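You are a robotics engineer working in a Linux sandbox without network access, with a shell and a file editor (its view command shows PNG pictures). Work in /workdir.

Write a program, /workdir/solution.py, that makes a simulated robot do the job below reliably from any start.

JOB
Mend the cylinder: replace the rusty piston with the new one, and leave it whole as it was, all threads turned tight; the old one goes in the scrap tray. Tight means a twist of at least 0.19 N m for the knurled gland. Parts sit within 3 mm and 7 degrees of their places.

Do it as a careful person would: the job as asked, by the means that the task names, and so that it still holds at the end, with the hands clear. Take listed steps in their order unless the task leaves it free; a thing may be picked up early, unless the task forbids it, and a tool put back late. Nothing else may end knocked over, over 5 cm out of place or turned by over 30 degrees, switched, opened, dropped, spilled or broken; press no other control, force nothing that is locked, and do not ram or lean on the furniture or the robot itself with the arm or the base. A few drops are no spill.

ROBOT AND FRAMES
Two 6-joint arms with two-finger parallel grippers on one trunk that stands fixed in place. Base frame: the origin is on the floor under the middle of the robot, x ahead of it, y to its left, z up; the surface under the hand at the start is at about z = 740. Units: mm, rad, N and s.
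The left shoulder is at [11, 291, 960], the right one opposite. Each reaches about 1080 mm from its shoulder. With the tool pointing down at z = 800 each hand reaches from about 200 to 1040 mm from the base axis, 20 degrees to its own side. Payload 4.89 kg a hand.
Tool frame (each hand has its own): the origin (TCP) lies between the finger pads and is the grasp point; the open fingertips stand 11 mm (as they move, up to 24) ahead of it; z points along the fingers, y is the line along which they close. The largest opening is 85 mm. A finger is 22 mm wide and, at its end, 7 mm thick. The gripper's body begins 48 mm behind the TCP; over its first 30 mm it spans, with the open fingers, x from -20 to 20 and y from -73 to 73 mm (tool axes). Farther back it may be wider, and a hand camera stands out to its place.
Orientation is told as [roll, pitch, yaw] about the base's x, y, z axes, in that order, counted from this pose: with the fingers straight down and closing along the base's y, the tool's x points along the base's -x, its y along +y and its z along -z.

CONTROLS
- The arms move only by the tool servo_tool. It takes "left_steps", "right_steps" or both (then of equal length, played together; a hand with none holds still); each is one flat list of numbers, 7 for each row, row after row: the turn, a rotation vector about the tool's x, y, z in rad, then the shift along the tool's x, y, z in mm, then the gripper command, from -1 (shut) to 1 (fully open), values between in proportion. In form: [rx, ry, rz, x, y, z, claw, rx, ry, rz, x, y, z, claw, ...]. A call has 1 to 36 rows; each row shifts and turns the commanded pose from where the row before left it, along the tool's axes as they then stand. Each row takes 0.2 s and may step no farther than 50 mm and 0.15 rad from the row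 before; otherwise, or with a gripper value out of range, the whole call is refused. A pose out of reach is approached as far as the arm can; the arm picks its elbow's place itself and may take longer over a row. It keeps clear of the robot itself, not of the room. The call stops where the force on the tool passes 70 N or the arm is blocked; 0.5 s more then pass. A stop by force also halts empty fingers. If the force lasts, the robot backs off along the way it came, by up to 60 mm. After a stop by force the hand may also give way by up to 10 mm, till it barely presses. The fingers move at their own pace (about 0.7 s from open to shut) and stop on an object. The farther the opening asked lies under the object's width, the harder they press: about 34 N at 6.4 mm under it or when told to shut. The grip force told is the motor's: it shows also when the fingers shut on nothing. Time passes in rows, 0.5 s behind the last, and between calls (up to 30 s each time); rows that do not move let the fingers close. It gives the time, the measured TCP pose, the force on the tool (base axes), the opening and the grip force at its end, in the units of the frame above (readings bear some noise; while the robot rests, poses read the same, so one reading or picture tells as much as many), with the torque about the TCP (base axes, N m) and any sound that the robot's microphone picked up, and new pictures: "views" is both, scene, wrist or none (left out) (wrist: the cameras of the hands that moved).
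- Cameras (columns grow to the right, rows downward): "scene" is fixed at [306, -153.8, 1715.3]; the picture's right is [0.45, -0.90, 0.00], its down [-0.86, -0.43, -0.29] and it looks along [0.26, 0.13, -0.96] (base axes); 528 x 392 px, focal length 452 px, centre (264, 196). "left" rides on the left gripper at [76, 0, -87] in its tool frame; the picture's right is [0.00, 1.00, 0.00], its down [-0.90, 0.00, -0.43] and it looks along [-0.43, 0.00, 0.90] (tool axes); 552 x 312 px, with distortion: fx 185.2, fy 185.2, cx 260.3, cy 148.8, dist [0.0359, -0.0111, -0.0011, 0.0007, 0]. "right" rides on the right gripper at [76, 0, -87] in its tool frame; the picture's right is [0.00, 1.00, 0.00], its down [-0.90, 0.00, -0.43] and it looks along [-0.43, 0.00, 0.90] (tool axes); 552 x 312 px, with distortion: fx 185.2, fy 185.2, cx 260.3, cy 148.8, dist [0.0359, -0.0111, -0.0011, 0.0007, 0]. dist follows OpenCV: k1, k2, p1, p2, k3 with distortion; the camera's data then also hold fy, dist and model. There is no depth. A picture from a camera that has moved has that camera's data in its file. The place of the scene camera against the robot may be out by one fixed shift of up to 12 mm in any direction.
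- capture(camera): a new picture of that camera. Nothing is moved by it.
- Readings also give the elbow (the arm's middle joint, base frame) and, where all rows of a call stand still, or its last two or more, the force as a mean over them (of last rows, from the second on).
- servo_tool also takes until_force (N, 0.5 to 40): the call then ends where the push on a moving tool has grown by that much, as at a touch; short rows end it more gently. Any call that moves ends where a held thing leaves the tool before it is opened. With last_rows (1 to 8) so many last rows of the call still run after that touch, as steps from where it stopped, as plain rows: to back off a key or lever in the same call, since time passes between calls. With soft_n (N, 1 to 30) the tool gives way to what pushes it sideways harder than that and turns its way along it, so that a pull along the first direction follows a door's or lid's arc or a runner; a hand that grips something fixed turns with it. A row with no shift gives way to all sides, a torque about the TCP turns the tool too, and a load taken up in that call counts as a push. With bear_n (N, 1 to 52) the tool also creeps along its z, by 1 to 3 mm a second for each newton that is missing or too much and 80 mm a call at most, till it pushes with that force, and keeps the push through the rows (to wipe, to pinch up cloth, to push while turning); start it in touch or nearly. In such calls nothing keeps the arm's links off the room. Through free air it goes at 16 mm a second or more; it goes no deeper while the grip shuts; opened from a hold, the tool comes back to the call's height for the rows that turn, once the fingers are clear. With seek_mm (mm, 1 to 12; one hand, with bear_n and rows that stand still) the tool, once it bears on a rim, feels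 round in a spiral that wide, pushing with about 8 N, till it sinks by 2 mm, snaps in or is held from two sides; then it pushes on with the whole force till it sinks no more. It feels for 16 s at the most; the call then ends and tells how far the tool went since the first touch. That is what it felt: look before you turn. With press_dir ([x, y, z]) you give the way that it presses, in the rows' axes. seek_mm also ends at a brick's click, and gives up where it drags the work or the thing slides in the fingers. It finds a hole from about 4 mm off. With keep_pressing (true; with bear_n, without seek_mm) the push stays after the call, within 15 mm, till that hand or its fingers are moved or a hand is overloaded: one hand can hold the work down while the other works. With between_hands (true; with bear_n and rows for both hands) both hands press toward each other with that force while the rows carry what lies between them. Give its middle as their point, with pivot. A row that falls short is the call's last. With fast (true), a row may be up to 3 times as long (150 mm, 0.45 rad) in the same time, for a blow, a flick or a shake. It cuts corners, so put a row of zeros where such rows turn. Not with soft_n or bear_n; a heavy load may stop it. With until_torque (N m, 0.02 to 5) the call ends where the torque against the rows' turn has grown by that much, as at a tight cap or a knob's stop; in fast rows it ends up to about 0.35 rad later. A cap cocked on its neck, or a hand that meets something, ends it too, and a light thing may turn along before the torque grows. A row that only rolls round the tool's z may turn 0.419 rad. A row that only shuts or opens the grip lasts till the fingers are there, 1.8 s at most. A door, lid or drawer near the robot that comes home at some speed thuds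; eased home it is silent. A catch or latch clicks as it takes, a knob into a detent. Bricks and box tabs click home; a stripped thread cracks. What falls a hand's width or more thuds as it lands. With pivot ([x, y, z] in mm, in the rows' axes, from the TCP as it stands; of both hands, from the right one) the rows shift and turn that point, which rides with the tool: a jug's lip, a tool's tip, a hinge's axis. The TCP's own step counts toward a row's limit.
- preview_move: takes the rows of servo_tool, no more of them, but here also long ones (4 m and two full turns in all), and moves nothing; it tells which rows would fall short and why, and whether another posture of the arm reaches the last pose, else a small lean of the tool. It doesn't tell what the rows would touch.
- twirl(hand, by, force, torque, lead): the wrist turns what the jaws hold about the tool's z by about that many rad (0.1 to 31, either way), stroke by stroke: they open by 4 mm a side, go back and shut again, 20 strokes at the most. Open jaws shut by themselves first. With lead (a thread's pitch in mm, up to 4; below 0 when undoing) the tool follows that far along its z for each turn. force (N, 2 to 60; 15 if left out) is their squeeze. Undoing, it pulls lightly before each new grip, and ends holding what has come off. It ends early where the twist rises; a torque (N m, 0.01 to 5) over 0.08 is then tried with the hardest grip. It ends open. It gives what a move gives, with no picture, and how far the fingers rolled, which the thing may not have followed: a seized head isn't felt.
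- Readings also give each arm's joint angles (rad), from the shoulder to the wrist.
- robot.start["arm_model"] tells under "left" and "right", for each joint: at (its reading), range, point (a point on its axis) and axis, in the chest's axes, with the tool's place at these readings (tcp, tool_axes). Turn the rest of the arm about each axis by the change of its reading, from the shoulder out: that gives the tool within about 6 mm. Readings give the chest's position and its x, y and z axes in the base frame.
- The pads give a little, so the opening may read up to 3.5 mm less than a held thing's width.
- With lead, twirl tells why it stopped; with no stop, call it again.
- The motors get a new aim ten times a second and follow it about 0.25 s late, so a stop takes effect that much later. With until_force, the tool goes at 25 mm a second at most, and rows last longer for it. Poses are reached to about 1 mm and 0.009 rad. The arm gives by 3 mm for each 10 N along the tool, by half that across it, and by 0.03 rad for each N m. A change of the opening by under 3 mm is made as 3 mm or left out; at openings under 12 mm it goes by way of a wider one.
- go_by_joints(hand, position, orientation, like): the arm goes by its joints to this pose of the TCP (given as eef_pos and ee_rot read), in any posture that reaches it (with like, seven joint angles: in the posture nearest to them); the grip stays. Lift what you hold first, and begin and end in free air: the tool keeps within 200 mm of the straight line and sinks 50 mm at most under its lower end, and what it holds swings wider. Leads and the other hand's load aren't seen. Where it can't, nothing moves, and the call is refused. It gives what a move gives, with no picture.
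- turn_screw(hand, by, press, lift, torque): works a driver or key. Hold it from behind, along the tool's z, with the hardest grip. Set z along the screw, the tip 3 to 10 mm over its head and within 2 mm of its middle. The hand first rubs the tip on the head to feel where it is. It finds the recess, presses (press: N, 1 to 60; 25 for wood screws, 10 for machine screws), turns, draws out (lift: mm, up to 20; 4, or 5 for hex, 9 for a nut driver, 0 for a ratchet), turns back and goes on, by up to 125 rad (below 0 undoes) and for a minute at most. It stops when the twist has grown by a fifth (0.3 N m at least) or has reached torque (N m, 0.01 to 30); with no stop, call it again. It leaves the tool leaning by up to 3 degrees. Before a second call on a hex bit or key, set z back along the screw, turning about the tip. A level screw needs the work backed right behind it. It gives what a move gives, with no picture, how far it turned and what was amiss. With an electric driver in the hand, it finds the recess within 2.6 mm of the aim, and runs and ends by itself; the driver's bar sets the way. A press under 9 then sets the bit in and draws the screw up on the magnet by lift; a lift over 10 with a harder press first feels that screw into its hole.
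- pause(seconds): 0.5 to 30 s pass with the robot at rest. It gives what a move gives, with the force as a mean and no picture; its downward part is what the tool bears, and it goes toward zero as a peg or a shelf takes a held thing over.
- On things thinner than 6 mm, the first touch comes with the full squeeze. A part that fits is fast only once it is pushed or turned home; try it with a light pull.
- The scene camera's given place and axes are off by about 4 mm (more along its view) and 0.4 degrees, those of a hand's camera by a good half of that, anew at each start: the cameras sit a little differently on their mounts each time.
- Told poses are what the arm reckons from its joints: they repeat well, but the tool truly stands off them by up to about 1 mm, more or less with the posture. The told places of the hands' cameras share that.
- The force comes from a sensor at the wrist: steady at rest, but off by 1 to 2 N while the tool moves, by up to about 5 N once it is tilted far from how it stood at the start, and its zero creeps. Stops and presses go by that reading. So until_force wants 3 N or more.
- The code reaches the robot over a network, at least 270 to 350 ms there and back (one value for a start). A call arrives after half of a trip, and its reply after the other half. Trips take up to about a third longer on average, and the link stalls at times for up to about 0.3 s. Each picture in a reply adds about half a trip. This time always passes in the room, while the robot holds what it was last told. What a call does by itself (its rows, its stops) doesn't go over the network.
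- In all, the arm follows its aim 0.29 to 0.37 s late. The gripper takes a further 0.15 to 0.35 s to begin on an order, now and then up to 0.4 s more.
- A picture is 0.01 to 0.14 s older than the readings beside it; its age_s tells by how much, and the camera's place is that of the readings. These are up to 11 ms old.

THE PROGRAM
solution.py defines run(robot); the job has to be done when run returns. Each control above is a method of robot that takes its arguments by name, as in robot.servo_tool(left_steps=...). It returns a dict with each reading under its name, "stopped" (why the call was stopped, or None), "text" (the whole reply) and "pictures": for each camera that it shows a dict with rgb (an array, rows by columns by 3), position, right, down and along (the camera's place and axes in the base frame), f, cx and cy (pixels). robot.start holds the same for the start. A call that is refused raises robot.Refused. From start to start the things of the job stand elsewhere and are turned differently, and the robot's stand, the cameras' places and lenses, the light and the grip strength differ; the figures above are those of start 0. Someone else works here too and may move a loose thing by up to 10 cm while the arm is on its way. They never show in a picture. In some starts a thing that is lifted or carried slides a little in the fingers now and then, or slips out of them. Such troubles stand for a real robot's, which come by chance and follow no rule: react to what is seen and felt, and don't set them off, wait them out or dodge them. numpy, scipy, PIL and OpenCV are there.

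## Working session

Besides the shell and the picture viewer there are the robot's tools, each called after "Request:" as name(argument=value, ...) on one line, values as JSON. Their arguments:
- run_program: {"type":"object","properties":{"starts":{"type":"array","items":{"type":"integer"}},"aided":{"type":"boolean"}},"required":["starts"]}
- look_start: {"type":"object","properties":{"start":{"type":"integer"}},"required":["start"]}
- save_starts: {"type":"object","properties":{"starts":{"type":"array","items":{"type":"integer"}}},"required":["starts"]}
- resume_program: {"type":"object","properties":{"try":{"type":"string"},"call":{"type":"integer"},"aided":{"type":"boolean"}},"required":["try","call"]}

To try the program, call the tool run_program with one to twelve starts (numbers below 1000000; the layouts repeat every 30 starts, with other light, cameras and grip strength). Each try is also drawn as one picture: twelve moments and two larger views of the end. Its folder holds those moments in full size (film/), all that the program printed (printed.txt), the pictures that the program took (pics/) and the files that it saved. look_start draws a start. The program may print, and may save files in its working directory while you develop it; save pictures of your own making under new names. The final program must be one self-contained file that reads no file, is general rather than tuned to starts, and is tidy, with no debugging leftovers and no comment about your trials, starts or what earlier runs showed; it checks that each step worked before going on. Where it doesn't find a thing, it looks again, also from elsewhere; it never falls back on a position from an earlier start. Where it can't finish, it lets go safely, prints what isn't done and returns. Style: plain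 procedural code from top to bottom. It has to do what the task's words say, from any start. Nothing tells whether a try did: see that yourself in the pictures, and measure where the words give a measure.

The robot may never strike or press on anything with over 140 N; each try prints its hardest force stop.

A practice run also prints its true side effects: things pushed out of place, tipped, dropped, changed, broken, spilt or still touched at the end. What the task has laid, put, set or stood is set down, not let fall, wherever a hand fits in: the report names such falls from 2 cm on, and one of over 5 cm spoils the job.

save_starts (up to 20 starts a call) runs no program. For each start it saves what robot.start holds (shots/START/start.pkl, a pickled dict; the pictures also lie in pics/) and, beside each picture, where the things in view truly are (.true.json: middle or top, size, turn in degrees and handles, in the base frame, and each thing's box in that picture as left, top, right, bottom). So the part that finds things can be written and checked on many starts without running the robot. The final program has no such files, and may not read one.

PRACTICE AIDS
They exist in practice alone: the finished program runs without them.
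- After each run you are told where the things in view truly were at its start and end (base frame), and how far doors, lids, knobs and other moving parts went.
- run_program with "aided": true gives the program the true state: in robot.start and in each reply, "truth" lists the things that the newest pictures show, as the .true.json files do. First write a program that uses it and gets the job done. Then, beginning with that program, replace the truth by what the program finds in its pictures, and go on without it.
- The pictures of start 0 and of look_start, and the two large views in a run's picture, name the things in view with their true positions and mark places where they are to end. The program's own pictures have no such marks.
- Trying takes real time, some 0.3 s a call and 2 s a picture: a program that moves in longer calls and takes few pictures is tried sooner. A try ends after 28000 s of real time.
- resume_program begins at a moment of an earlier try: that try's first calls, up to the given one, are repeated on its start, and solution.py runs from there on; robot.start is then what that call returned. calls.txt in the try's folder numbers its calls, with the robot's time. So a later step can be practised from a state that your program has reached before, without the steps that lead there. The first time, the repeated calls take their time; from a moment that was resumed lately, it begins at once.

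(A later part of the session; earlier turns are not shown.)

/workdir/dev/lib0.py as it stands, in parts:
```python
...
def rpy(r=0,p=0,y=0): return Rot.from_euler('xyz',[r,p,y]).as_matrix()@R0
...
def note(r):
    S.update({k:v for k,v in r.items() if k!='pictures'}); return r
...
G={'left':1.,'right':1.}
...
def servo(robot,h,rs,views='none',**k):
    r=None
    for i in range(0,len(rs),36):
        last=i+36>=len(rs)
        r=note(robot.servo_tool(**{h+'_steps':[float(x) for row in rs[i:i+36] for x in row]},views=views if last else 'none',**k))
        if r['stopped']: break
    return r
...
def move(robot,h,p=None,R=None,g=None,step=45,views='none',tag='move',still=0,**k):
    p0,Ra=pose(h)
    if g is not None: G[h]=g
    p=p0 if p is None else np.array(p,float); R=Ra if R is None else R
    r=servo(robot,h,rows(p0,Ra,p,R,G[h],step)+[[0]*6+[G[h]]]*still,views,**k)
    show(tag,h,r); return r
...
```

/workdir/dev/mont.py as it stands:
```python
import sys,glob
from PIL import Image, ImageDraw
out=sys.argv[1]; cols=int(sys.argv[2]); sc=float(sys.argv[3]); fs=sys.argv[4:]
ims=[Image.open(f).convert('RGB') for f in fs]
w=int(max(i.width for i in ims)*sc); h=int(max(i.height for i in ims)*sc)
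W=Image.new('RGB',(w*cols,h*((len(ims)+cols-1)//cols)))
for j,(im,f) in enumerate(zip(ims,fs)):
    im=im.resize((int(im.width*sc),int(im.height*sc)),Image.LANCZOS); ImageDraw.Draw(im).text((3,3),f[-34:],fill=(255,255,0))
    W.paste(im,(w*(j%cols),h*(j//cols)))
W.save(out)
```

View /workdir/v0.png

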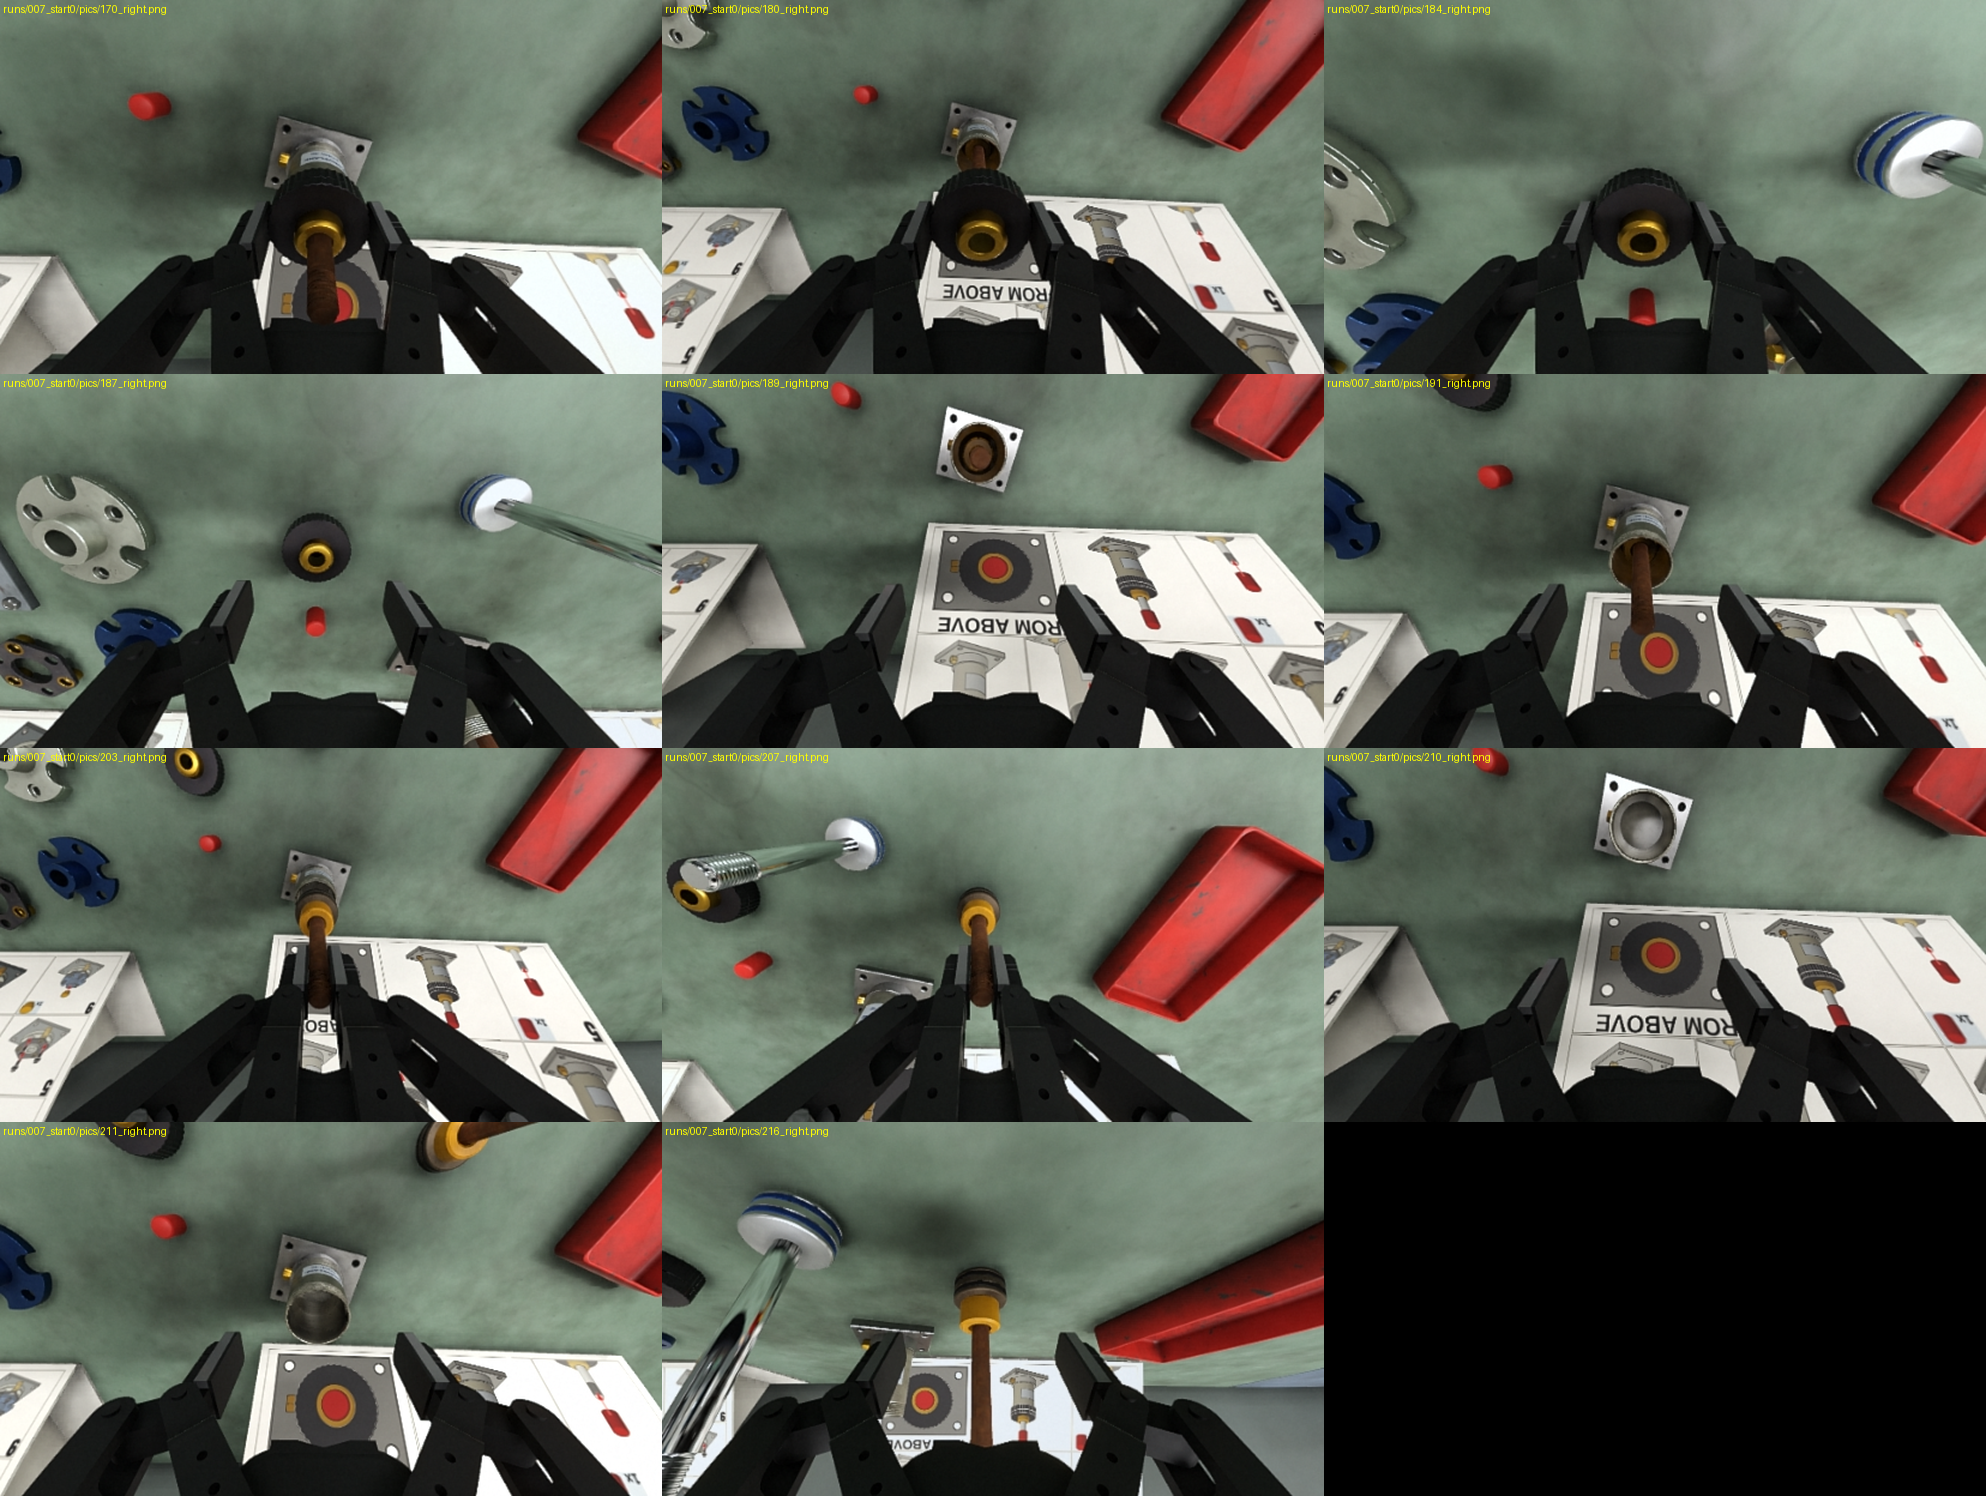

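```bash
cd /workdir
tail -1 runs/007_start0/calls.txt; cat > dev/e6.py <<'E'
def run(robot):
    note(robot.start)
    h='right'; G[h]=1
    move(robot,h,[530,-30,900],rpy(0,-.6,0))
    move(robot,h,[600,-30,950],rpy())
    for ax in (3,4,0):
        for d in [1]*6+[-1]*10+[1]*4:
            row=[0]*6+[1]; row[ax]=d*(0.3 if ax>2 else 0.002)
            r=servo(robot,h,[row]); print(ax,d,r['right_eef_pos'],r['right_ee_rot'],r['clock'])
    for i in range(3):
        r=note(robot.pause(seconds=1)); print(r['right_eef_pos'],r['right_ee_rot'],r['clock'])
E
cat dev/lib0.py dev/e6.py > solution.py
```

```text
174 338.9 s servo_tool
```

Request:
resume_program(try="007_start0", call=174, aided=true)

```text
start 0: the program ran to its end; ended at 417 s after 65 calls; force stops 0; side effects: none; picture: runs/008_start0/film.png
truly, at the start (base frame, mm): cylinder barrel middle [669.0, -129.0, 784.0], turned -106.0 degrees; new piston middle [502.0, -129.0, 803.0], turned 3.0 degrees; thread guard middle [669.0, -129.0, 881.0], turned -106.0 degrees; knurled gland middle [669.0, -129.0, 832.0], turned -106.0 degrees; rusty piston middle [669.0, -129.0, 825.0], turned -106.0 degrees; scrap tray top [585.0, 172.0, 744.0], turned 68.0 degrees; scrap tray middle [585.0, 172.0, 755.0], turned -112.0 degrees; thick lobed hub middle [531.0, -445.0, 756.0], turned -90.0 degrees; leaflet middle [856.0, 15.0, 873.0], turned -92.0 degrees; thin lobed hub middle [661.0, -444.0, 756.0], turned -55.0 degrees
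truly, at the end (base frame, mm): cylinder barrel middle [670.0, -128.0, 784.0], turned -105.0 degrees; new piston middle [502.0, -129.0, 803.0], turned 3.0 degrees; stop sleeve middle [559.0, -30.0, 770.0], turned 161.0 degrees; thread guard middle [620.0, -260.0, 751.0], turned -105.0 degrees; knurled gland middle [541.0, -260.0, 755.0], turned -20.0 degrees; rusty piston middle [559.0, -30.0, 803.0], turned 163.0 degrees; scrap tray top [585.0, 172.0, 744.0], turned 68.0 degrees; leaflet middle [856.0, 15.0, 873.0], turned -92.0 degrees; scrap tray middle [585.0, 172.0, 755.0], turned -112.0 degrees
 [601.0, -29.8, 950.1] [0.002, -0.004, 0.002] 363.4
3 1 [599.9, -30.0, 950.1] [0.002, -0.004, 0.002] 364.6
3 1 [600.0, -30.0, 950.0] [0.0, -0.004, 0.002] 365.7
4 1 [599.7, -29.1, 950.4] [0.0, -0.004, 0.002] 366.9
4 1 [599.7, -29.2, 950.4] [0.002, -0.004, 0.002] 368.0
4 1 [599.7, -29.2, 950.4] [0.002, -0.004, 0.002] 369.2
4 1 [599.7, -29.2, 950.4] [0.002, -0.004, 0.002] 370.3
4 1 [600.0, -28.3, 950.0] [0.0, -0.004, 0.002] 371.5
4 1 [600.0, -28.3, 950.1] [0.002, -0.004, 0.002] 372.6
4 -1 [600.0, -28.3, 950.1] [0.002, -0.004, 0.002] 373.8
4 -1 [600.0, -28.3, 950.1] [0.002, -0.004, 0.002] 374.9
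4 -1 [600.0, -28.3, 950.1] [0.002, -0.004, 0.002] 376.1
4 -1 [600.4, -29.0, 950.2] [0.002, -0.004, 0.002] 377.2
4 -1 [599.5, -29.5, 950.1] [0.002, -0.004, 0.002] 378.4
4 -1 [599.5, -29.5, 950.0] [0.0, -0.004, 0.002] 379.6
4 -1 [599.5, -29.5, 950.0] [0.002, -0.004, 0.002] 380.7
4 -1 [599.8, -30.5, 950.3] [0.002, -0.004, 0.002] 381.9
4 -1 [599.8, -30.5, 950.3] [0.002, -0.004, 0.002] 383.0
4 -1 [599.8, -30.5, 950.3] [0.002, -0.004, 0.002] 384.2
4 1 [599.8, -30.5, 950.3] [0.002, -0.004, 0.002] 385.3
4 1 [599.8, -30.5, 950.2] [0.002, -0.004, 0.002] 386.5
4 1 [599.8, -30.5, 950.2] [0.002, -0.004, 0.002] 387.6
4 1 [599.7, -29.4, 950.1] [0.0, -0.004, 0.002] 388.8
0 1 [599.7, -29.5, 950.1] [0.002, -0.004, 0.002] 389.9
0 1 [599.7, -29.5, 950.1] [0.002, -0.004, 0.002] 391.1
0 1 [599.7, -29.5, 950.1] [0.002, -0.004, 0.002] 392.2
0 1 [599.6, -29.5, 949.9] [-0.009, 0.0, 0.002] 393.4
0 1 [599.7, -29.6, 950.0] [-0.009, 0.0, 0.002] 394.6
0 1 [599.7, -29.6, 950.0] [-0.009, 0.0, 0.002] 395.7
0 -1 [599.7, -29.6, 950.0] [-0.009, 0.0, 0.002] 396.9
0 -1 [599.7, -29.6, 950.0] [-0.009, 0.0, 0.002] 398.0
0 -1 [599.7, -29.6, 950.0] [-0.009, 0.0, 0.002] 399.2
0 -1 [599.7, -29.6, 950.0] [-0.009, 0.0, 0.002] 400.3
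0 -1 [599.7, -29.6, 950.0] [-0.009, 0.0, 0.002] 401.5
0 -1 [599.7, -29.6, 950.0] [0.0, 0.004, 0.002] 402.6
0 -1 [599.7, -29.7, 950.2] [0.004, -0.004, 0.002] 403.8
0 -1 [599.6, -29.7, 950.1] [0.004, -0.004, 0.002] 404.9
0 -1 [599.6, -29.7, 950.1] [0.004, -0.004, 0.002] 406.1
0 -1 [599.6, -29.7, 950.1] [0.012, 0.0, 0.002] 407.2
0 1 [599.7, -29.8, 950.1] [0.012, 0.0, 0.002] 408.4
0 1 [599.7, -29.7, 950.1] [0.004, -0.003, 0.002] 409.6
0 1 [599.6, -29.7, 950.1] [0.004, -0.003, 0.002] 410.7
0 1 [599.6, -29.7, 950.1] [0.004, -0.003, 0.002] 411.9
[599.6, -29.7, 950.1] [0.004, -0.003, 0.002] 413.7
[599.6, -29.7, 950.1] [0.004, -0.003, 0.002] 415.5
[599.7, -29.7, 950.1] [0.004, -0.003, 0.002] 417.3
```

```bash
cd /workdir; d=$(ls -d runs/* | tail -1); head -30 $d/printed.txt | cut -c1-100
```

```text
move t 340.7 p [530.3, -30.4, 900.2] rot [-0.002, -0.6, 0.003] F [0.6, -1.3, -2.2] T [0.16, -0.05, 0
move t 342.7 p [599.6, -29.7, 950.2] rot [0.002, -0.002, 0.002] F [-0.5, 0.0, -0.1] T [-0.03, -0.06,
3 1 [599.7, -30.0, 950.2] [0.002, -0.004, 0.002] 343.9
3 1 [599.7, -30.0, 950.2] [0.002, -0.004, 0.002] 345.0
3 1 [599.7, -30.0, 950.2] [0.002, -0.004, 0.002] 346.2
3 1 [598.6, -29.5, 950.4] [0.002, -0.004, 0.002] 347.3
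3 1 [598.7, -29.6, 950.3] [0.002, -0.004, 0.002] 348.5
3 1 [598.7, -29.6, 950.3] [0.002, -0.004, 0.002] 349.6
3 -1 [598.7, -29.6, 950.3] [0.002, -0.004, 0.002] 350.8
3 -1 [598.7, -29.6, 950.3] [0.002, -0.004, 0.002] 351.9
3 -1 [598.7, -29.6, 950.3] [0.002, -0.004, 0.002] 353.1
3 -1 [598.7, -29.6, 950.3] [0.002, -0.004, 0.002] 354.2
3 -1 [599.6, -29.2, 950.1] [0.0, -0.004, 0.002] 355.4
3 -1 [599.6, -29.2, 950.2] [0.002, -0.004, 0.002] 356.5
3 -1 [599.9, -30.0, 950.1] [0.002, -0.004, 0.002] 357.7
3 -1 [599.9, -30.0, 950.1] [0.002, -0.004, 0.002] 358.8
3 -1 [601.1, -29.8, 950.0] [0.0, -0.004, 0.002] 360.0
3 -1 [601.0, -29.8, 950.1] [0.002, -0.004, 0.002] 361.1
3 1 [601.1, -29.8, 950.1] [0.002, -0.004, 0.002] 362.3
3 1 [601.0, -29.8, 950.1] [0.002, -0.004, 0.002] 363.4
3 1 [599.9, -30.0, 950.1] [0.002, -0.004, 0.002] 364.6
3 1 [600.0, -30.0, 950.0] [0.0, -0.004, 0.002] 365.7
4 1 [599.7, -29.1, 950.4] [0.0, -0.004, 0.002] 366.9
4 1 [599.7, -29.2, 950.4] [0.002, -0.004, 0.002] 368.0
4 1 [599.7, -29.2, 950.4] [0.002, -0.004, 0.002] 369.2
4 1 [599.7, -29.2, 950.4] [0.002, -0.004, 0.002] 370.3
4 1 [600.0, -28.3, 950.0] [0.0, -0.004, 0.002] 371.5
4 1 [600.0, -28.3, 950.1] [0.002, -0.004, 0.002] 372.6
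4 -1 [600.0, -28.3, 950.1] [0.002, -0.004, 0.002] 373.8
4 -1 [600.0, -28.3, 950.1] [0.002, -0.004, 0.002] 374.9
```

```bash
cd /workdir
cat > dev/lib1.py <<'E'
import numpy as np, pickle
from scipy.spatial.transform import Rotation as Rot
R0=np.diag([-1.,1,-1])
def rpy(r=0,p=0,y=0): return Rot.from_euler('xyz',[r,p,y]).as_matrix()@R0
S={}; C={}
def note(r):
    S.update({k:v for k,v in r.items() if k!='pictures'}); return r
def pose(h): return np.array(S[h+'_eef_pos'],float), rpy(*S[h+'_ee_rot'])
G={'left':1.,'right':1.}
def claw(w): return float(np.clip(w/42.5-1,-1,1))
def sync(h,hard=False):
    p,R=pose(h); F=np.array(S[h+'_wrist_force'])
    if np.linalg.norm(F)>4: p=p-F*np.array([.2,.2,.45])
    if hard or h not in C: C[h]=(p,R); return
    pc,Rc=C[h]
    C[h]=(p+np.clip(pc-p,-.7,.7), Rot.from_rotvec(np.clip(Rot.from_matrix(Rc@R.T).as_rotvec(),-.006,.006)).as_matrix()@R)
def rows(p0,Ra,p1,Rb,g,step=45,turn=0.14,n=None):
    rv=Rot.from_matrix(Ra.T@Rb).as_rotvec()
    n=n or max(1,int(np.ceil(max(np.linalg.norm(p1-p0)/step,np.linalg.norm(rv)/turn))))
    out=[];R=Ra
    for i in range(n):
        out.append(list(rv/n)+list(R.T@(p1-p0)/n)+[g]); R=R@Rot.from_rotvec(rv/n).as_matrix()
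    return out
def servo(robot,h,rs,views='none',**k):
    r=None
    if h not in C: sync(h)
    for i in range(0,len(rs),36):
        last=i+36>=len(rs)
        r=note(robot.servo_tool(**{h+'_steps':[float(x) for row in rs[i:i+36] for x in row]},views=views if last else 'none',**k))
        p,R=C[h]
        for row in rs[i:i+36]:
            p=p+R@np.array(row[3:6]); R=R@Rot.from_rotvec(row[:3]).as_matrix()
        C[h]=(p,R); sync(h)
        if r['stopped']: break
    return r
def show(tag,h,r):
    print(tag,'t',r['clock'],'p',r[h+'_eef_pos'],'rot',r[h+'_ee_rot'],'F',r[h+'_wrist_force'],'Tz',r[h+'_torque'][2],'op',r[h+'_opening'],'stop',(r['stopped'] or '')[:18])
def move(robot,h,p=None,R=None,g=None,step=45,views='none',tag=None,still=0,**k):
    if h not in C: sync(h)
    p0,Ra=C[h]
    if g is not None: G[h]=g
    p=p0 if p is None else np.array(p,float); R=Ra if R is None else R
    r=servo(robot,h,rows(p0,Ra,p,R,G[h],step)+[[0]*6+[G[h]]]*still,views,**k)
    if tag: show(tag,h,r)
    return r
def grip(robot,h,w,views='none'):
    G[h]=claw(w); r=servo(robot,h,[[0]*6+[G[h]]],views); show('grip %g'%w,h,r); return r
def tp(robot,*names):
    r=robot.capture(camera='scene'); r2=robot.capture(camera='right'); d={t['name']:t for t in r['truth']+r2['truth']}
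    print('      ',[(n[:9],t['centre'],t['yaw'],t['tilt']) for n,t in d.items() if any(k in n for k in names)])
E
cat > dev/e7.py <<'E'
def probe(robot,h,c,R,ztop,zend,offs,tag):
    for o in offs:
        o=np.array(list(o)+[0.])
        move(robot,h,c+o+[0,0,ztop],R); p=pose(h)[0]
        r=move(robot,h,c+o+[0,0,zend],R,step=2,until_force=3); q=pose(h)[0]
        print(tag,o[:2],'before',np.round(p-c,1),'after',np.round(q-c,1),r[h+'_wrist_force'],'STOP' if r['stopped'] else '')
        move(robot,h,c+o+[0,0,ztop],R,step=5)
def run(robot):
    note(robot.start)
    h='right'; G[h]=1
    c=np.array([669.7,-128.3,0]); n=np.array([502,-129,0.]); d=np.array([559.5,-30,0])
    move(robot,h,[530,-30,930],rpy(0,-.6,0))
    move(robot,h,n+[0,0,930],rpy())
    move(robot,h,n+[0,0,853],rpy(),tag='at new')
    grip(robot,h,0)
    move(robot,h,n+[0,0,950],rpy())
    move(robot,h,c+[0,0,950],rpy(),views='wrist')
    offs=[(0,0),(0,1),(0,-1),(0,2),(0,-2),(0,3),(0,-3),(2,0),(-2,0),(3,0),(-3,0),(0,4)]
    probe(robot,h,c,rpy(),945,930,offs,'piston'); tp(robot,'barrel','new')
    move(robot,h,c+[0,0,945],rpy())
    move(robot,h,c+[0,0,870],rpy(),step=4,until_force=3,tag='in')
    grip(robot,h,50); 
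    move(robot,h,c+[0,0,930],rpy()); tp(robot,'barrel','new')
    T=rpy(0,-np.pi/6,0)
    move(robot,h,d+[-5,0,930],T)
    move(robot,h,d+[-5,0,789],T,step=10,until_force=5,tag='at sleeve',views='wrist')
    grip(robot,h,0,views='wrist')
    move(robot,h,d+[-5,0,925],T,step=10,tag='up'); tp(robot,'rusty','sleeve')
    move(robot,h,c+[-5,0,925],T,views='wrist')
    offs=[(0,0),(0,1),(0,-1),(0,2),(0,-2),(0,3),(0,-3),(1,0),(-1,0),(2,0),(-2,0),(3,0),(-3,0)]
    probe(robot,h,c+[-5,0,0],T,921,909,offs,'sleeve'); tp(robot,'barrel','new','sleeve')
E
cat dev/lib1.py dev/e7.py > solution.py
```

```text
(no output)
```

Request:
resume_program(try="007_start0", call=174, aided=true)

```text
start 0: the program ran to its end; ended at 496 s after 98 calls; force stops 0; side effects: cyl stop is still touched; picture: runs/009_start0/film.png
truly, at the start (base frame, mm): cylinder barrel middle [669.0, -129.0, 784.0], turned -106.0 degrees; new piston middle [502.0, -129.0, 803.0], turned 3.0 degrees; thread guard middle [669.0, -129.0, 881.0], turned -106.0 degrees; knurled gland middle [669.0, -129.0, 832.0], turned -106.0 degrees; rusty piston middle [669.0, -129.0, 825.0], turned -106.0 degrees; scrap tray top [585.0, 172.0, 744.0], turned 68.0 degrees; scrap tray middle [585.0, 172.0, 755.0], turned -112.0 degrees; thick lobed hub middle [531.0, -445.0, 756.0], turned -90.0 degrees; leaflet middle [856.0, 15.0, 873.0], turned -92.0 degrees; thin lobed hub middle [661.0, -444.0, 756.0], turned -55.0 degrees
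truly, at the end (base frame, mm): cylinder barrel middle [670.0, -128.0, 784.0], turned -105.0 degrees; new piston middle [670.0, -128.0, 825.0], turned 4.0 degrees; stop sleeve middle [666.0, -128.0, 902.0], turned 162.0 degrees; thread guard middle [620.0, -260.0, 751.0], turned -105.0 degrees; knurled gland middle [541.0, -260.0, 755.0], turned -20.0 degrees; rusty piston middle [559.0, -30.0, 803.0], turned 163.0 degrees; scrap tray top [585.0, 172.0, 744.0], turned 68.0 degrees; leaflet middle [856.0, 15.0, 873.0], turned -92.0 degrees; scrap tray middle [585.0, 172.0, 755.0], turned -112.0 degrees; thin lobed hub middle [661.0, -444.0, 756.0], turned -55.0 degrees; thick lobed hub middle [531.0, -445.0, 756.0], turned -90.0 degrees
, 0), ('new pisto', [670.0, -125.0, 895.0], 3.0, 1)]
in t 410.9 p [670.2, -128.4, 875.5] rot [-0.001, -0.002, 0.005] F [1.0, 0.0, 0.8] Tz -0.01 op 12.0 stop stopped in row 19 
grip 50 t 412.7 p [670.2, -128.4, 875.4] rot [-0.001, -0.002, 0.005] F [0.4, 0.0, 0.1] Tz -0.01 op 50.0 stop 
       [('cylinder ', [670.0, -128.0, 784.0], -105.0, 0), ('new pisto', [670.0, -129.0, 825.0], 4.0, 0)]
at sleeve t 423.2 p [554.8, -30.8, 789.8] rot [-0.002, -0.522, 0.005] F [0.0, -0.4, -0.9] Tz 0.05 op 50.0 stop 
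grip 0 t 425.1 p [554.4, -29.8, 789.8] rot [-0.002, -0.522, 0.005] F [0.3, -0.4, -1.1] Tz 0.05 op 27.3 stop 
up t 429.0 p [554.2, -30.8, 926.2] rot [-0.003, -0.52, 0.005] F [0.4, -0.8, -1.7] Tz 0.05 op 27.3 stop 
       [('stop slee', [559.0, -30.0, 906.0], 162.0, 0), ('rusty pis', [559.0, -30.0, 803.0], 163.0, 0)]
sleeve [0. 0.] before [ 4.000e-01 -4.000e-01  9.211e+02] after [ 4.00e-01 -3.00e-01  9.09e+02] [-0.2, -1.3, -1.5] 
sleeve [0. 1.] before [0.000e+00 7.000e-01 9.212e+02] after [-1.000e-01  4.000e-01  9.089e+02] [0.3, -0.5, -0.8] 
sleeve [ 0. -1.] before [-1.000e-01 -1.500e+00  9.216e+02] after [ 2.000e-01 -1.500e+00  9.097e+02] [0.4, -0.2, -1.6] 
sleeve [0. 2.] before [-1.000e-01  1.800e+00  9.219e+02] after [1.000e-01 1.400e+00 9.097e+02] [0.4, -0.7, -0.9] 
sleeve [ 0. -2.] before [-4.000e-01 -2.300e+00  9.216e+02] after [-1.000e-01 -2.100e+00  9.095e+02] [0.5, -0.3, -1.5] 
sleeve [0. 3.] before [-5.000e-01  2.600e+00  9.214e+02] after [-4.000e-01  2.700e+00  9.092e+02] [0.5, -0.9, -1.3] 
sleeve [ 0. -3.] before [-7.000e-01 -3.300e+00  9.208e+02] after [-6.000e-01 -3.000e+00  9.098e+02] [0.5, -0.1, -1.1] 
sleeve [1. 0.] before [ 5.000e-01 -3.000e-01  9.213e+02] after [ 3.000e-01 -6.000e-01  9.096e+02] [0.7, -0.6, -1.5] 
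sleeve [-1.  0.] before [-1.900e+00 -6.000e-01  9.205e+02] after [-1.500e+00 -4.000e-01  9.094e+02] [0.7, -0.4, -1.7] 
sleeve [2. 0.] before [ 1.900e+00 -3.000e-01  9.217e+02] after [1.600e+00 1.000e-01 9.095e+02] [0.5, -1.3, -1.5] 
sleeve [-2.  0.] before [-2.600e+00 -3.000e-01  9.211e+02] after [-2.100e+00 -4.000e-01  9.103e+02] [0.4, -0.7, -1.2] 
sleeve [3. 0.] before [ 2.400e+00 -2.000e-01  9.213e+02] after [ 2.200e+00 -4.000e-01  9.091e+02] [0.1, -0.9, -1.3] 
sleeve [-3.  0.] before [-3.400e+00 -1.000e-01  9.214e+02] after [-3.500e+00 -5.000e-01  9.177e+02] [0.0, -0.7, -1.5] STOP
       [('cylinder ', [670.0, -128.0, 784.0], -105.0, 0), ('new pisto', [670.0, -128.0, 825.0], 4.0, 0), ('stop slee', [666.0, -128.0, 902.0], 162.0, 0)]
```

```bash
cd /workdir; d=$(ls -d runs/* | tail -1); head -20 $d/printed.txt | cut -c1-160; tail -1 $d/calls.txt;  python3 dev/mont.py v0.png 3 1.2 $(ls $d/pics/*right.png | tail -9)
```

```text
at new t 344.0 p [502.8, -129.4, 853.7] rot [-0.003, 0.0, 0.005] F [0.4, 0.0, -0.1] Tz 0.0 op 84.8 stop 
grip 0 t 346.2 p [502.7, -129.3, 853.8] rot [-0.001, -0.002, 0.005] F [0.4, 0.6, 0.1] Tz 0.0 op 12.0 stop 
piston [0. 0.] before [3.000e-01 3.000e-01 9.456e+02] after [7.000e-01 3.000e-01 9.305e+02] [0.5, 0.3, -1.5] 
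piston [0. 1.] before [1.000e-01 1.400e+00 9.458e+02] after [2.000e-01 9.000e-01 9.381e+02] [0.7, -0.8, -1.5] STOP
piston [ 0. -1.] before [ 8.000e-01 -6.000e-01  9.465e+02] after [ 6.000e-01 -2.000e-01  9.302e+02] [0.5, 0.3, -1.5] 
piston [0. 2.] before [3.000e-01 3.100e+00 9.446e+02] after [4.000e-01 2.400e+00 9.403e+02] [0.4, -0.3, -1.5] STOP
piston [ 0. -2.] before [ 5.000e-01 -1.900e+00  9.463e+02] after [ 6.0e-01 -1.4e+00  9.4e+02] [0.1, 0.3, -1.5] STOP
piston [0. 3.] before [5.000e-01 3.200e+00 9.454e+02] after [6.000e-01 2.400e+00 9.397e+02] [0.9, -0.7, -1.0] STOP
piston [ 0. -3.] before [ 5.000e-01 -2.600e+00  9.455e+02] after [ 4.000e-01 -2.000e+00  9.398e+02] [0.3, 0.7, -1.0] STOP
piston [2. 0.] before [ 2.000e+00 -2.000e-01  9.455e+02] after [ 1.800e+00 -3.000e-01  9.394e+02] [0.4, 0.2, -1.7] STOP
piston [-2.  0.] before [-1.500e+00  1.000e-01  9.455e+02] after [-1.100e+00 -1.000e-01  9.394e+02] [0.3, 0.1, -2.1] STOP
piston [3. 0.] before [ 2.700e+00 -2.000e-01  9.451e+02] after [ 2.900e+00 -2.000e-01  9.415e+02] [-0.3, 0.3, 0.9] STOP
piston [-3.  0.] before [-2.90e+00 -1.00e-01  9.46e+02] after [-2.700e+00 -1.000e-01  9.397e+02] [0.1, 0.0, -1.2] STOP
piston [0. 4.] before [-2.000e-01  3.400e+00  9.459e+02] after [  0.    3.5 941.6] [-0.1, 0.2, 0.9] STOP
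       [('cylinder ', [670.0, -128.0, 784.0], -105.0, 0), ('new pisto', [670.0, -125.0, 895.0], 3.0, 1)]
in t 410.9 p [670.2, -128.4, 875.5] rot [-0.001, -0.002, 0.005] F [1.0, 0.0, 0.8] Tz -0.01 op 12.0 stop stopped in row 19 
grip 50 t 412.7 p [670.2, -128.4, 875.4] rot [-0.001, -0.002, 0.005] F [0.4, 0.0, 0.1] Tz -0.01 op 50.0 stop 
       [('cylinder ', [670.0, -128.0, 784.0], -105.0, 0), ('new pisto', [670.0, -129.0, 825.0], 4.0, 0)]
at sleeve t 423.2 p [554.8, -30.8, 789.8] rot [-0.002, -0.522, 0.005] F [0.0, -0.4, -0.9] Tz 0.05 op 50.0 stop 
grip 0 t 425.1 p [554.4, -29.8, 789.8] rot [-0.002, -0.522, 0.005] F [0.3, -0.4, -1.1] Tz 0.05 op 27.3 stop 
272 495.4 s capture
```

View /workdir/v0.png

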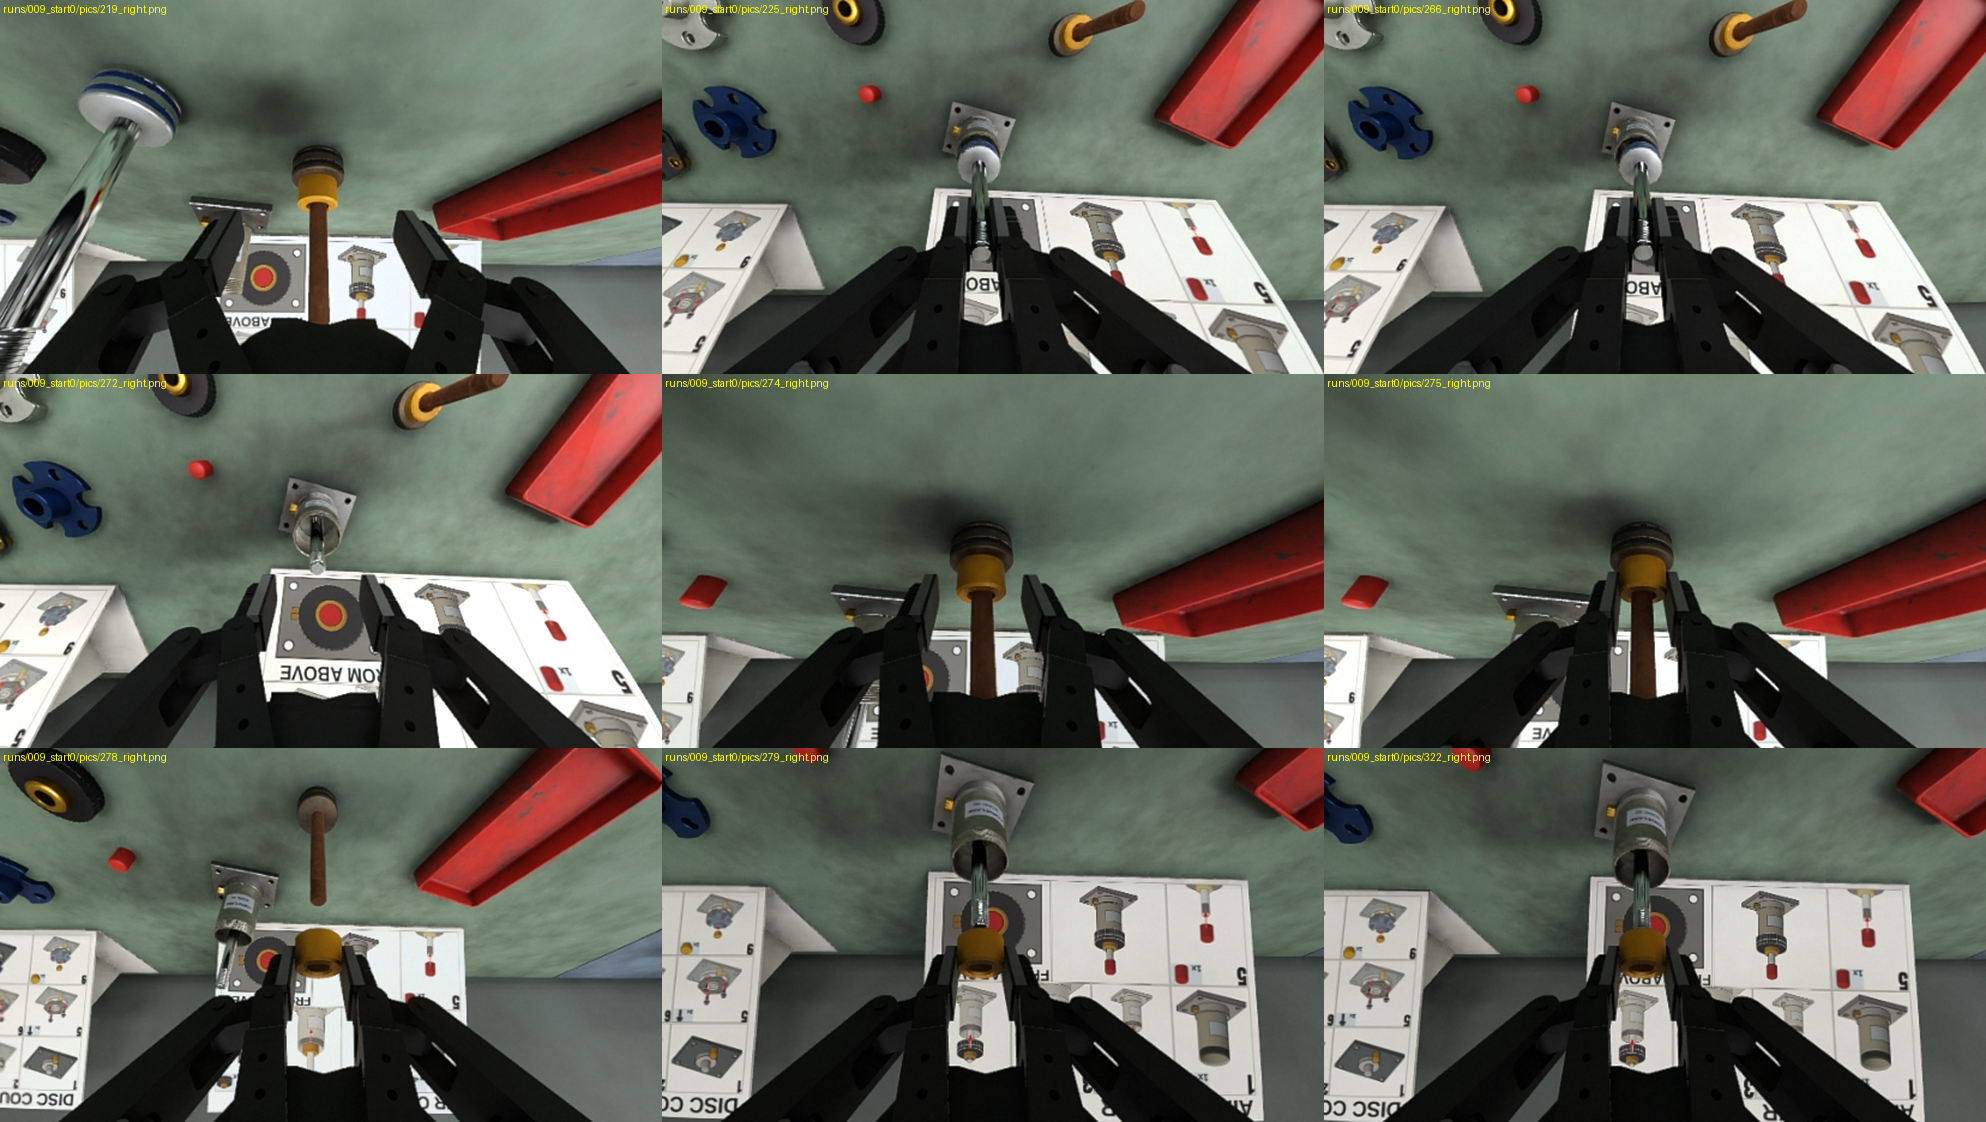

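```bash
cd /workdir; cat > dev/e8.py <<'E'
np.set_printoptions(suppress=True)
def probe(robot,h,c,R,ztop,zend,offs,tag,f=3):
    for o in offs:
        o=np.array(list(o)+[0.])
        move(robot,h,c+o+[0,0,ztop],R); p=pose(h)[0]
        r=move(robot,h,c+o+[0,0,zend],R,step=2,until_force=f); q=pose(h)[0]
        print(tag,o[:2],'before',np.round(p-c,1),'after',np.round(q-c,1),r[h+'_wrist_force'],'STOP' if r['stopped'] else '')
        move(robot,h,c+o+[0,0,ztop],R,step=5)
def run(robot):
    note(robot.start) if 'clock' in robot.start else None
    h='right'; G[h]=-1
    note(robot.pause(seconds=0.5))
    c=np.array([669.7,-128.3,0]); g=np.array([540.7,-260.2,0.]); u=np.array([619.9,-259.7,0])
    T=rpy(0,-np.pi/6,0)
    move(robot,h,c+[-5,0,921],T)
    move(robot,h,c+[-5,0,870],T,step=5,until_force=4,tag='down')
    move(robot,h,c+[-5,0,845],T,step=2,until_force=4,tag='down',views='wrist'); tp(robot,'sleeve')
    r=grip(robot,h,40); print([l for l in r['text'].split('\n') if 'sound' in l or 'hear' in l])
    move(robot,h,c+[-5,0,930],T,views='wrist'); tp(robot,'sleeve','new')
    move(robot,h,g+[0,0,930],rpy(),g=1)
    move(robot,h,g+[0,0,768],rpy()); grip(robot,h,0)
    move(robot,h,g+[0,0,930],rpy())
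    move(robot,h,c+[0,0,930],rpy(),views='wrist')
    offs=[(0,0),(0,1),(0,-1),(0,2),(0,-2),(0,3),(0,-3),(0,4),(0,-4),(2,0),(-2,0),(3,0),(-3,0)]
    probe(robot,h,c,rpy(),912,885,offs,'gland',5); tp(robot,'barrel','new','gland')
    move(robot,h,c+[0,0,912],rpy())
    move(robot,h,c+[0,0,865],rpy(),step=5,until_force=5,tag='down')
    move(robot,h,c+[0,0,840],rpy(),step=2,until_force=6,tag='down'); tp(robot,'barrel','new','gland')
    for i in range(6):
        for j in range(2):
            r=servo(robot,h,[[0,0,0,0,0,0,-1]]*(3 if j==0 else 0)+[[0,0,0.157,0,0,0,-1]]*(10 if i==0 else 15),bear_n=12,until_torque=0.12); show('t',h,r)
            if r['stopped']: break
        tp(robot,'barrel','gland')
        if r['stopped']: break
        p=pose(h)[0]
        grip(robot,h,66)
        r=move(robot,h,c+[0,0,max(843,p[2])],rpy(0,0,0)); r=move(robot,h,c+[0,0,max(843,p[2])],rpy(0,0,2.3),tag='back')
        grip(robot,h,0)
    print(r['text'])
    for j in range(10):
        r=servo(robot,h,[[0,0,0.03,0,0,0,-1]]+[[0]*6+[-1]]*2,bear_n=15); show('t',h,r)
        if r[h+'_torque'][2]>0.36: break
    tp(robot,'barrel','gland')
    grip(robot,h,70)
    move(robot,h,c+[0,0,930],rpy(0,0,0),g=claw(70)); tp(robot,'barrel','gland')
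    move(robot,h,u+[0,0,930],rpy(),g=claw(40))
    move(robot,h,u+[0,0,769],rpy()); grip(robot,h,14)
    move(robot,h,u+[0,0,925],rpy())
    move(robot,h,c+[0,0,925],rpy(),views='wrist')
    offs=[(0,0),(0,1),(0,-1),(0,2),(0,-2),(0,3),(0,-3),(2,0),(-2,0),(3,0),(-3,0)]
    probe(robot,h,c,rpy(),921,908,offs,'guard',3); tp(robot,'barrel','new','guard')
    move(robot,h,c+[0,0,921],rpy())
    move(robot,h,c+[0,0,890],rpy(),step=2,until_force=3,tag='down')
    grip(robot,h,40)
    move(robot,h,c+[0,0,960],rpy(),views='both'); tp(robot,'barrel','new','guard','gland')
E
cat dev/lib1.py dev/e8.py > solution.py
```

```text
(no output)
```

Request:
resume_program(try="009_start0", call=272, aided=true)

```text
start 0: the program ran to its end; ended at 802 s after 158 calls; force stops 0; side effects: none; picture: runs/010_start0/film.png
truly, at the start (base frame, mm): cylinder barrel middle [669.0, -129.0, 784.0], turned -106.0 degrees; new piston middle [502.0, -129.0, 803.0], turned 3.0 degrees; thread guard middle [669.0, -129.0, 881.0], turned -106.0 degrees; knurled gland middle [669.0, -129.0, 832.0], turned -106.0 degrees; rusty piston middle [669.0, -129.0, 825.0], turned -106.0 degrees; scrap tray top [585.0, 172.0, 744.0], turned 68.0 degrees; scrap tray middle [585.0, 172.0, 755.0], turned -112.0 degrees; thick lobed hub middle [531.0, -445.0, 756.0], turned -90.0 degrees; leaflet middle [856.0, 15.0, 873.0], turned -92.0 degrees; thin lobed hub middle [661.0, -444.0, 756.0], turned -55.0 degrees
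truly, at the end (base frame, mm): cylinder barrel middle [671.0, -128.0, 784.0], turned -104.0 degrees; new piston middle [671.0, -128.0, 825.0], turned -98.0 degrees; stop sleeve middle [671.0, -127.0, 792.0], turned 63.0 degrees; thread guard middle [670.0, -128.0, 881.0], turned -105.0 degrees; knurled gland middle [671.0, -128.0, 832.0], turned -5.0 degrees; rusty piston middle [559.0, -30.0, 803.0], turned 163.0 degrees; scrap tray top [585.0, 172.0, 744.0], turned 68.0 degrees; leaflet middle [856.0, 15.0, 873.0], turned -92.0 degrees; scrap tray middle [585.0, 172.0, 755.0], turned -112.0 degrees; thin lobed hub middle [661.0, -444.0, 756.0], turned -55.0 degrees; thick lobed hub middle [531.0, -445.0, 756.0], turned -90.0 degrees
 -128.1, 839.7] rot [-0.002, 0.0, 0.656] F [-3.2, -1.9, 14.5] Tz 0.25 op 55.6 stop 
t t 719.5 p [670.5, -128.1, 839.7] rot [-0.002, 0.0, 0.628] F [-3.2, -1.9, 14.7] Tz 0.24 op 55.6 stop 
t t 721.1 p [670.5, -128.1, 839.7] rot [-0.002, 0.0, 0.602] F [-3.0, -2.1, 14.8] Tz 0.28 op 55.6 stop 
t t 722.6 p [670.5, -128.1, 839.4] rot [-0.002, -0.002, 0.567] F [-3.0, -2.2, 15.3] Tz 0.35 op 55.6 stop 
t t 724.2 p [670.6, -128.0, 839.4] rot [-0.002, -0.002, 0.541] F [-2.4, -1.8, 14.5] Tz 0.32 op 55.6 stop 
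       [('cylinder ', [671.0, -128.0, 784.0], -104.0, 0), ('knurled g', [671.0, -128.0, 832.0], -5.0, 0)]
grip 70 t 727.1 p [670.6, -128.0, 839.5] rot [-0.003, -0.002, 0.541] F [0.8, -0.1, 0.1] Tz 0.0 op 69.9 stop 
       [('cylinder ', [671.0, -128.0, 784.0], -104.0, 0), ('knurled g', [671.0, -128.0, 832.0], -5.0, 0)]
grip 14 t 735.5 p [619.0, -259.9, 768.7] rot [-0.001, -0.002, 0.002] F [0.1, -0.4, 0.7] Tz 0.0 op 18.5 stop 
guard [0. 0.] before [ -0.7   0.2 920.4] after [ -0.4   0.6 907.5] [0.3, -0.3, 0.2] 
guard [0. 1.] before [ -0.2   0.3 920.1] after [ -0.5   0.9 907.7] [1.0, -0.8, -0.1] 
guard [ 0. -1.] before [ -0.1  -1.3 920.9] after [ -0.4  -0.9 907.7] [0.5, 0.4, 0.0] 
guard [0. 2.] before [ -0.4   2.  920.4] after [  0.1   1.6 907.6] [0.6, -0.4, 0.2] 
guard [ 0. -2.] before [ -0.2  -2.1 920.2] after [  0.3  -1.3 913.4] [0.5, 0.2, -0.5] STOP
guard [0. 3.] before [ -0.4   2.9 921.5] after [  0.    2.8 914.6] [0.5, -0.8, 0.3] STOP
guard [ 0. -3.] before [ -0.2  -2.7 922.3] after [ -0.1  -2.8 916.6] [0.5, -0.5, 0.3] STOP
guard [2. 0.] before [  1.7   0.2 921.5] after [  2.    0.1 908.8] [0.1, -0.6, -0.2] 
guard [-2.  0.] before [ -2.    0.1 921.3] after [ -1.3   0.2 914. ] [0.8, 0.3, 0.6] STOP
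guard [3. 0.] before [  2.4  -0.1 921.7] after [  2.7   0.3 914.6] [0.1, -0.5, -0.3] STOP
guard [-3.  0.] before [ -2.9  -0.2 921.8] after [ -2.5  -0.1 916.5] [0.4, -0.3, 0.3] STOP
       [('cylinder ', [671.0, -128.0, 784.0], -104.0, 0), ('new pisto', [671.0, -128.0, 825.0], -98.0, 0), ('thread gu', [667.0, -129.0, 904.0], -105.0, 0)]
down t 797.4 p [669.9, -128.1, 898.6] rot [-0.001, -0.002, 0.002] F [0.9, -0.7, 0.4] Tz 0.01 op 18.5 stop stopped in row 15 
grip 40 t 799.2 p [670.0, -128.1, 898.5] rot [-0.001, -0.002, 0.002] F [0.9, -0.9, -0.5] Tz 0.02 op 39.7 stop 
       [('cylinder ', [671.0, -128.0, 784.0], -104.0, 0), ('new pisto', [671.0, -128.0, 825.0], -98.0, 0), ('thread gu', [670.0, -128.0, 881.0], -105.0, 0), ('knurled g', [671.0, -128.0, 832.0], -5.0, 0)]
```

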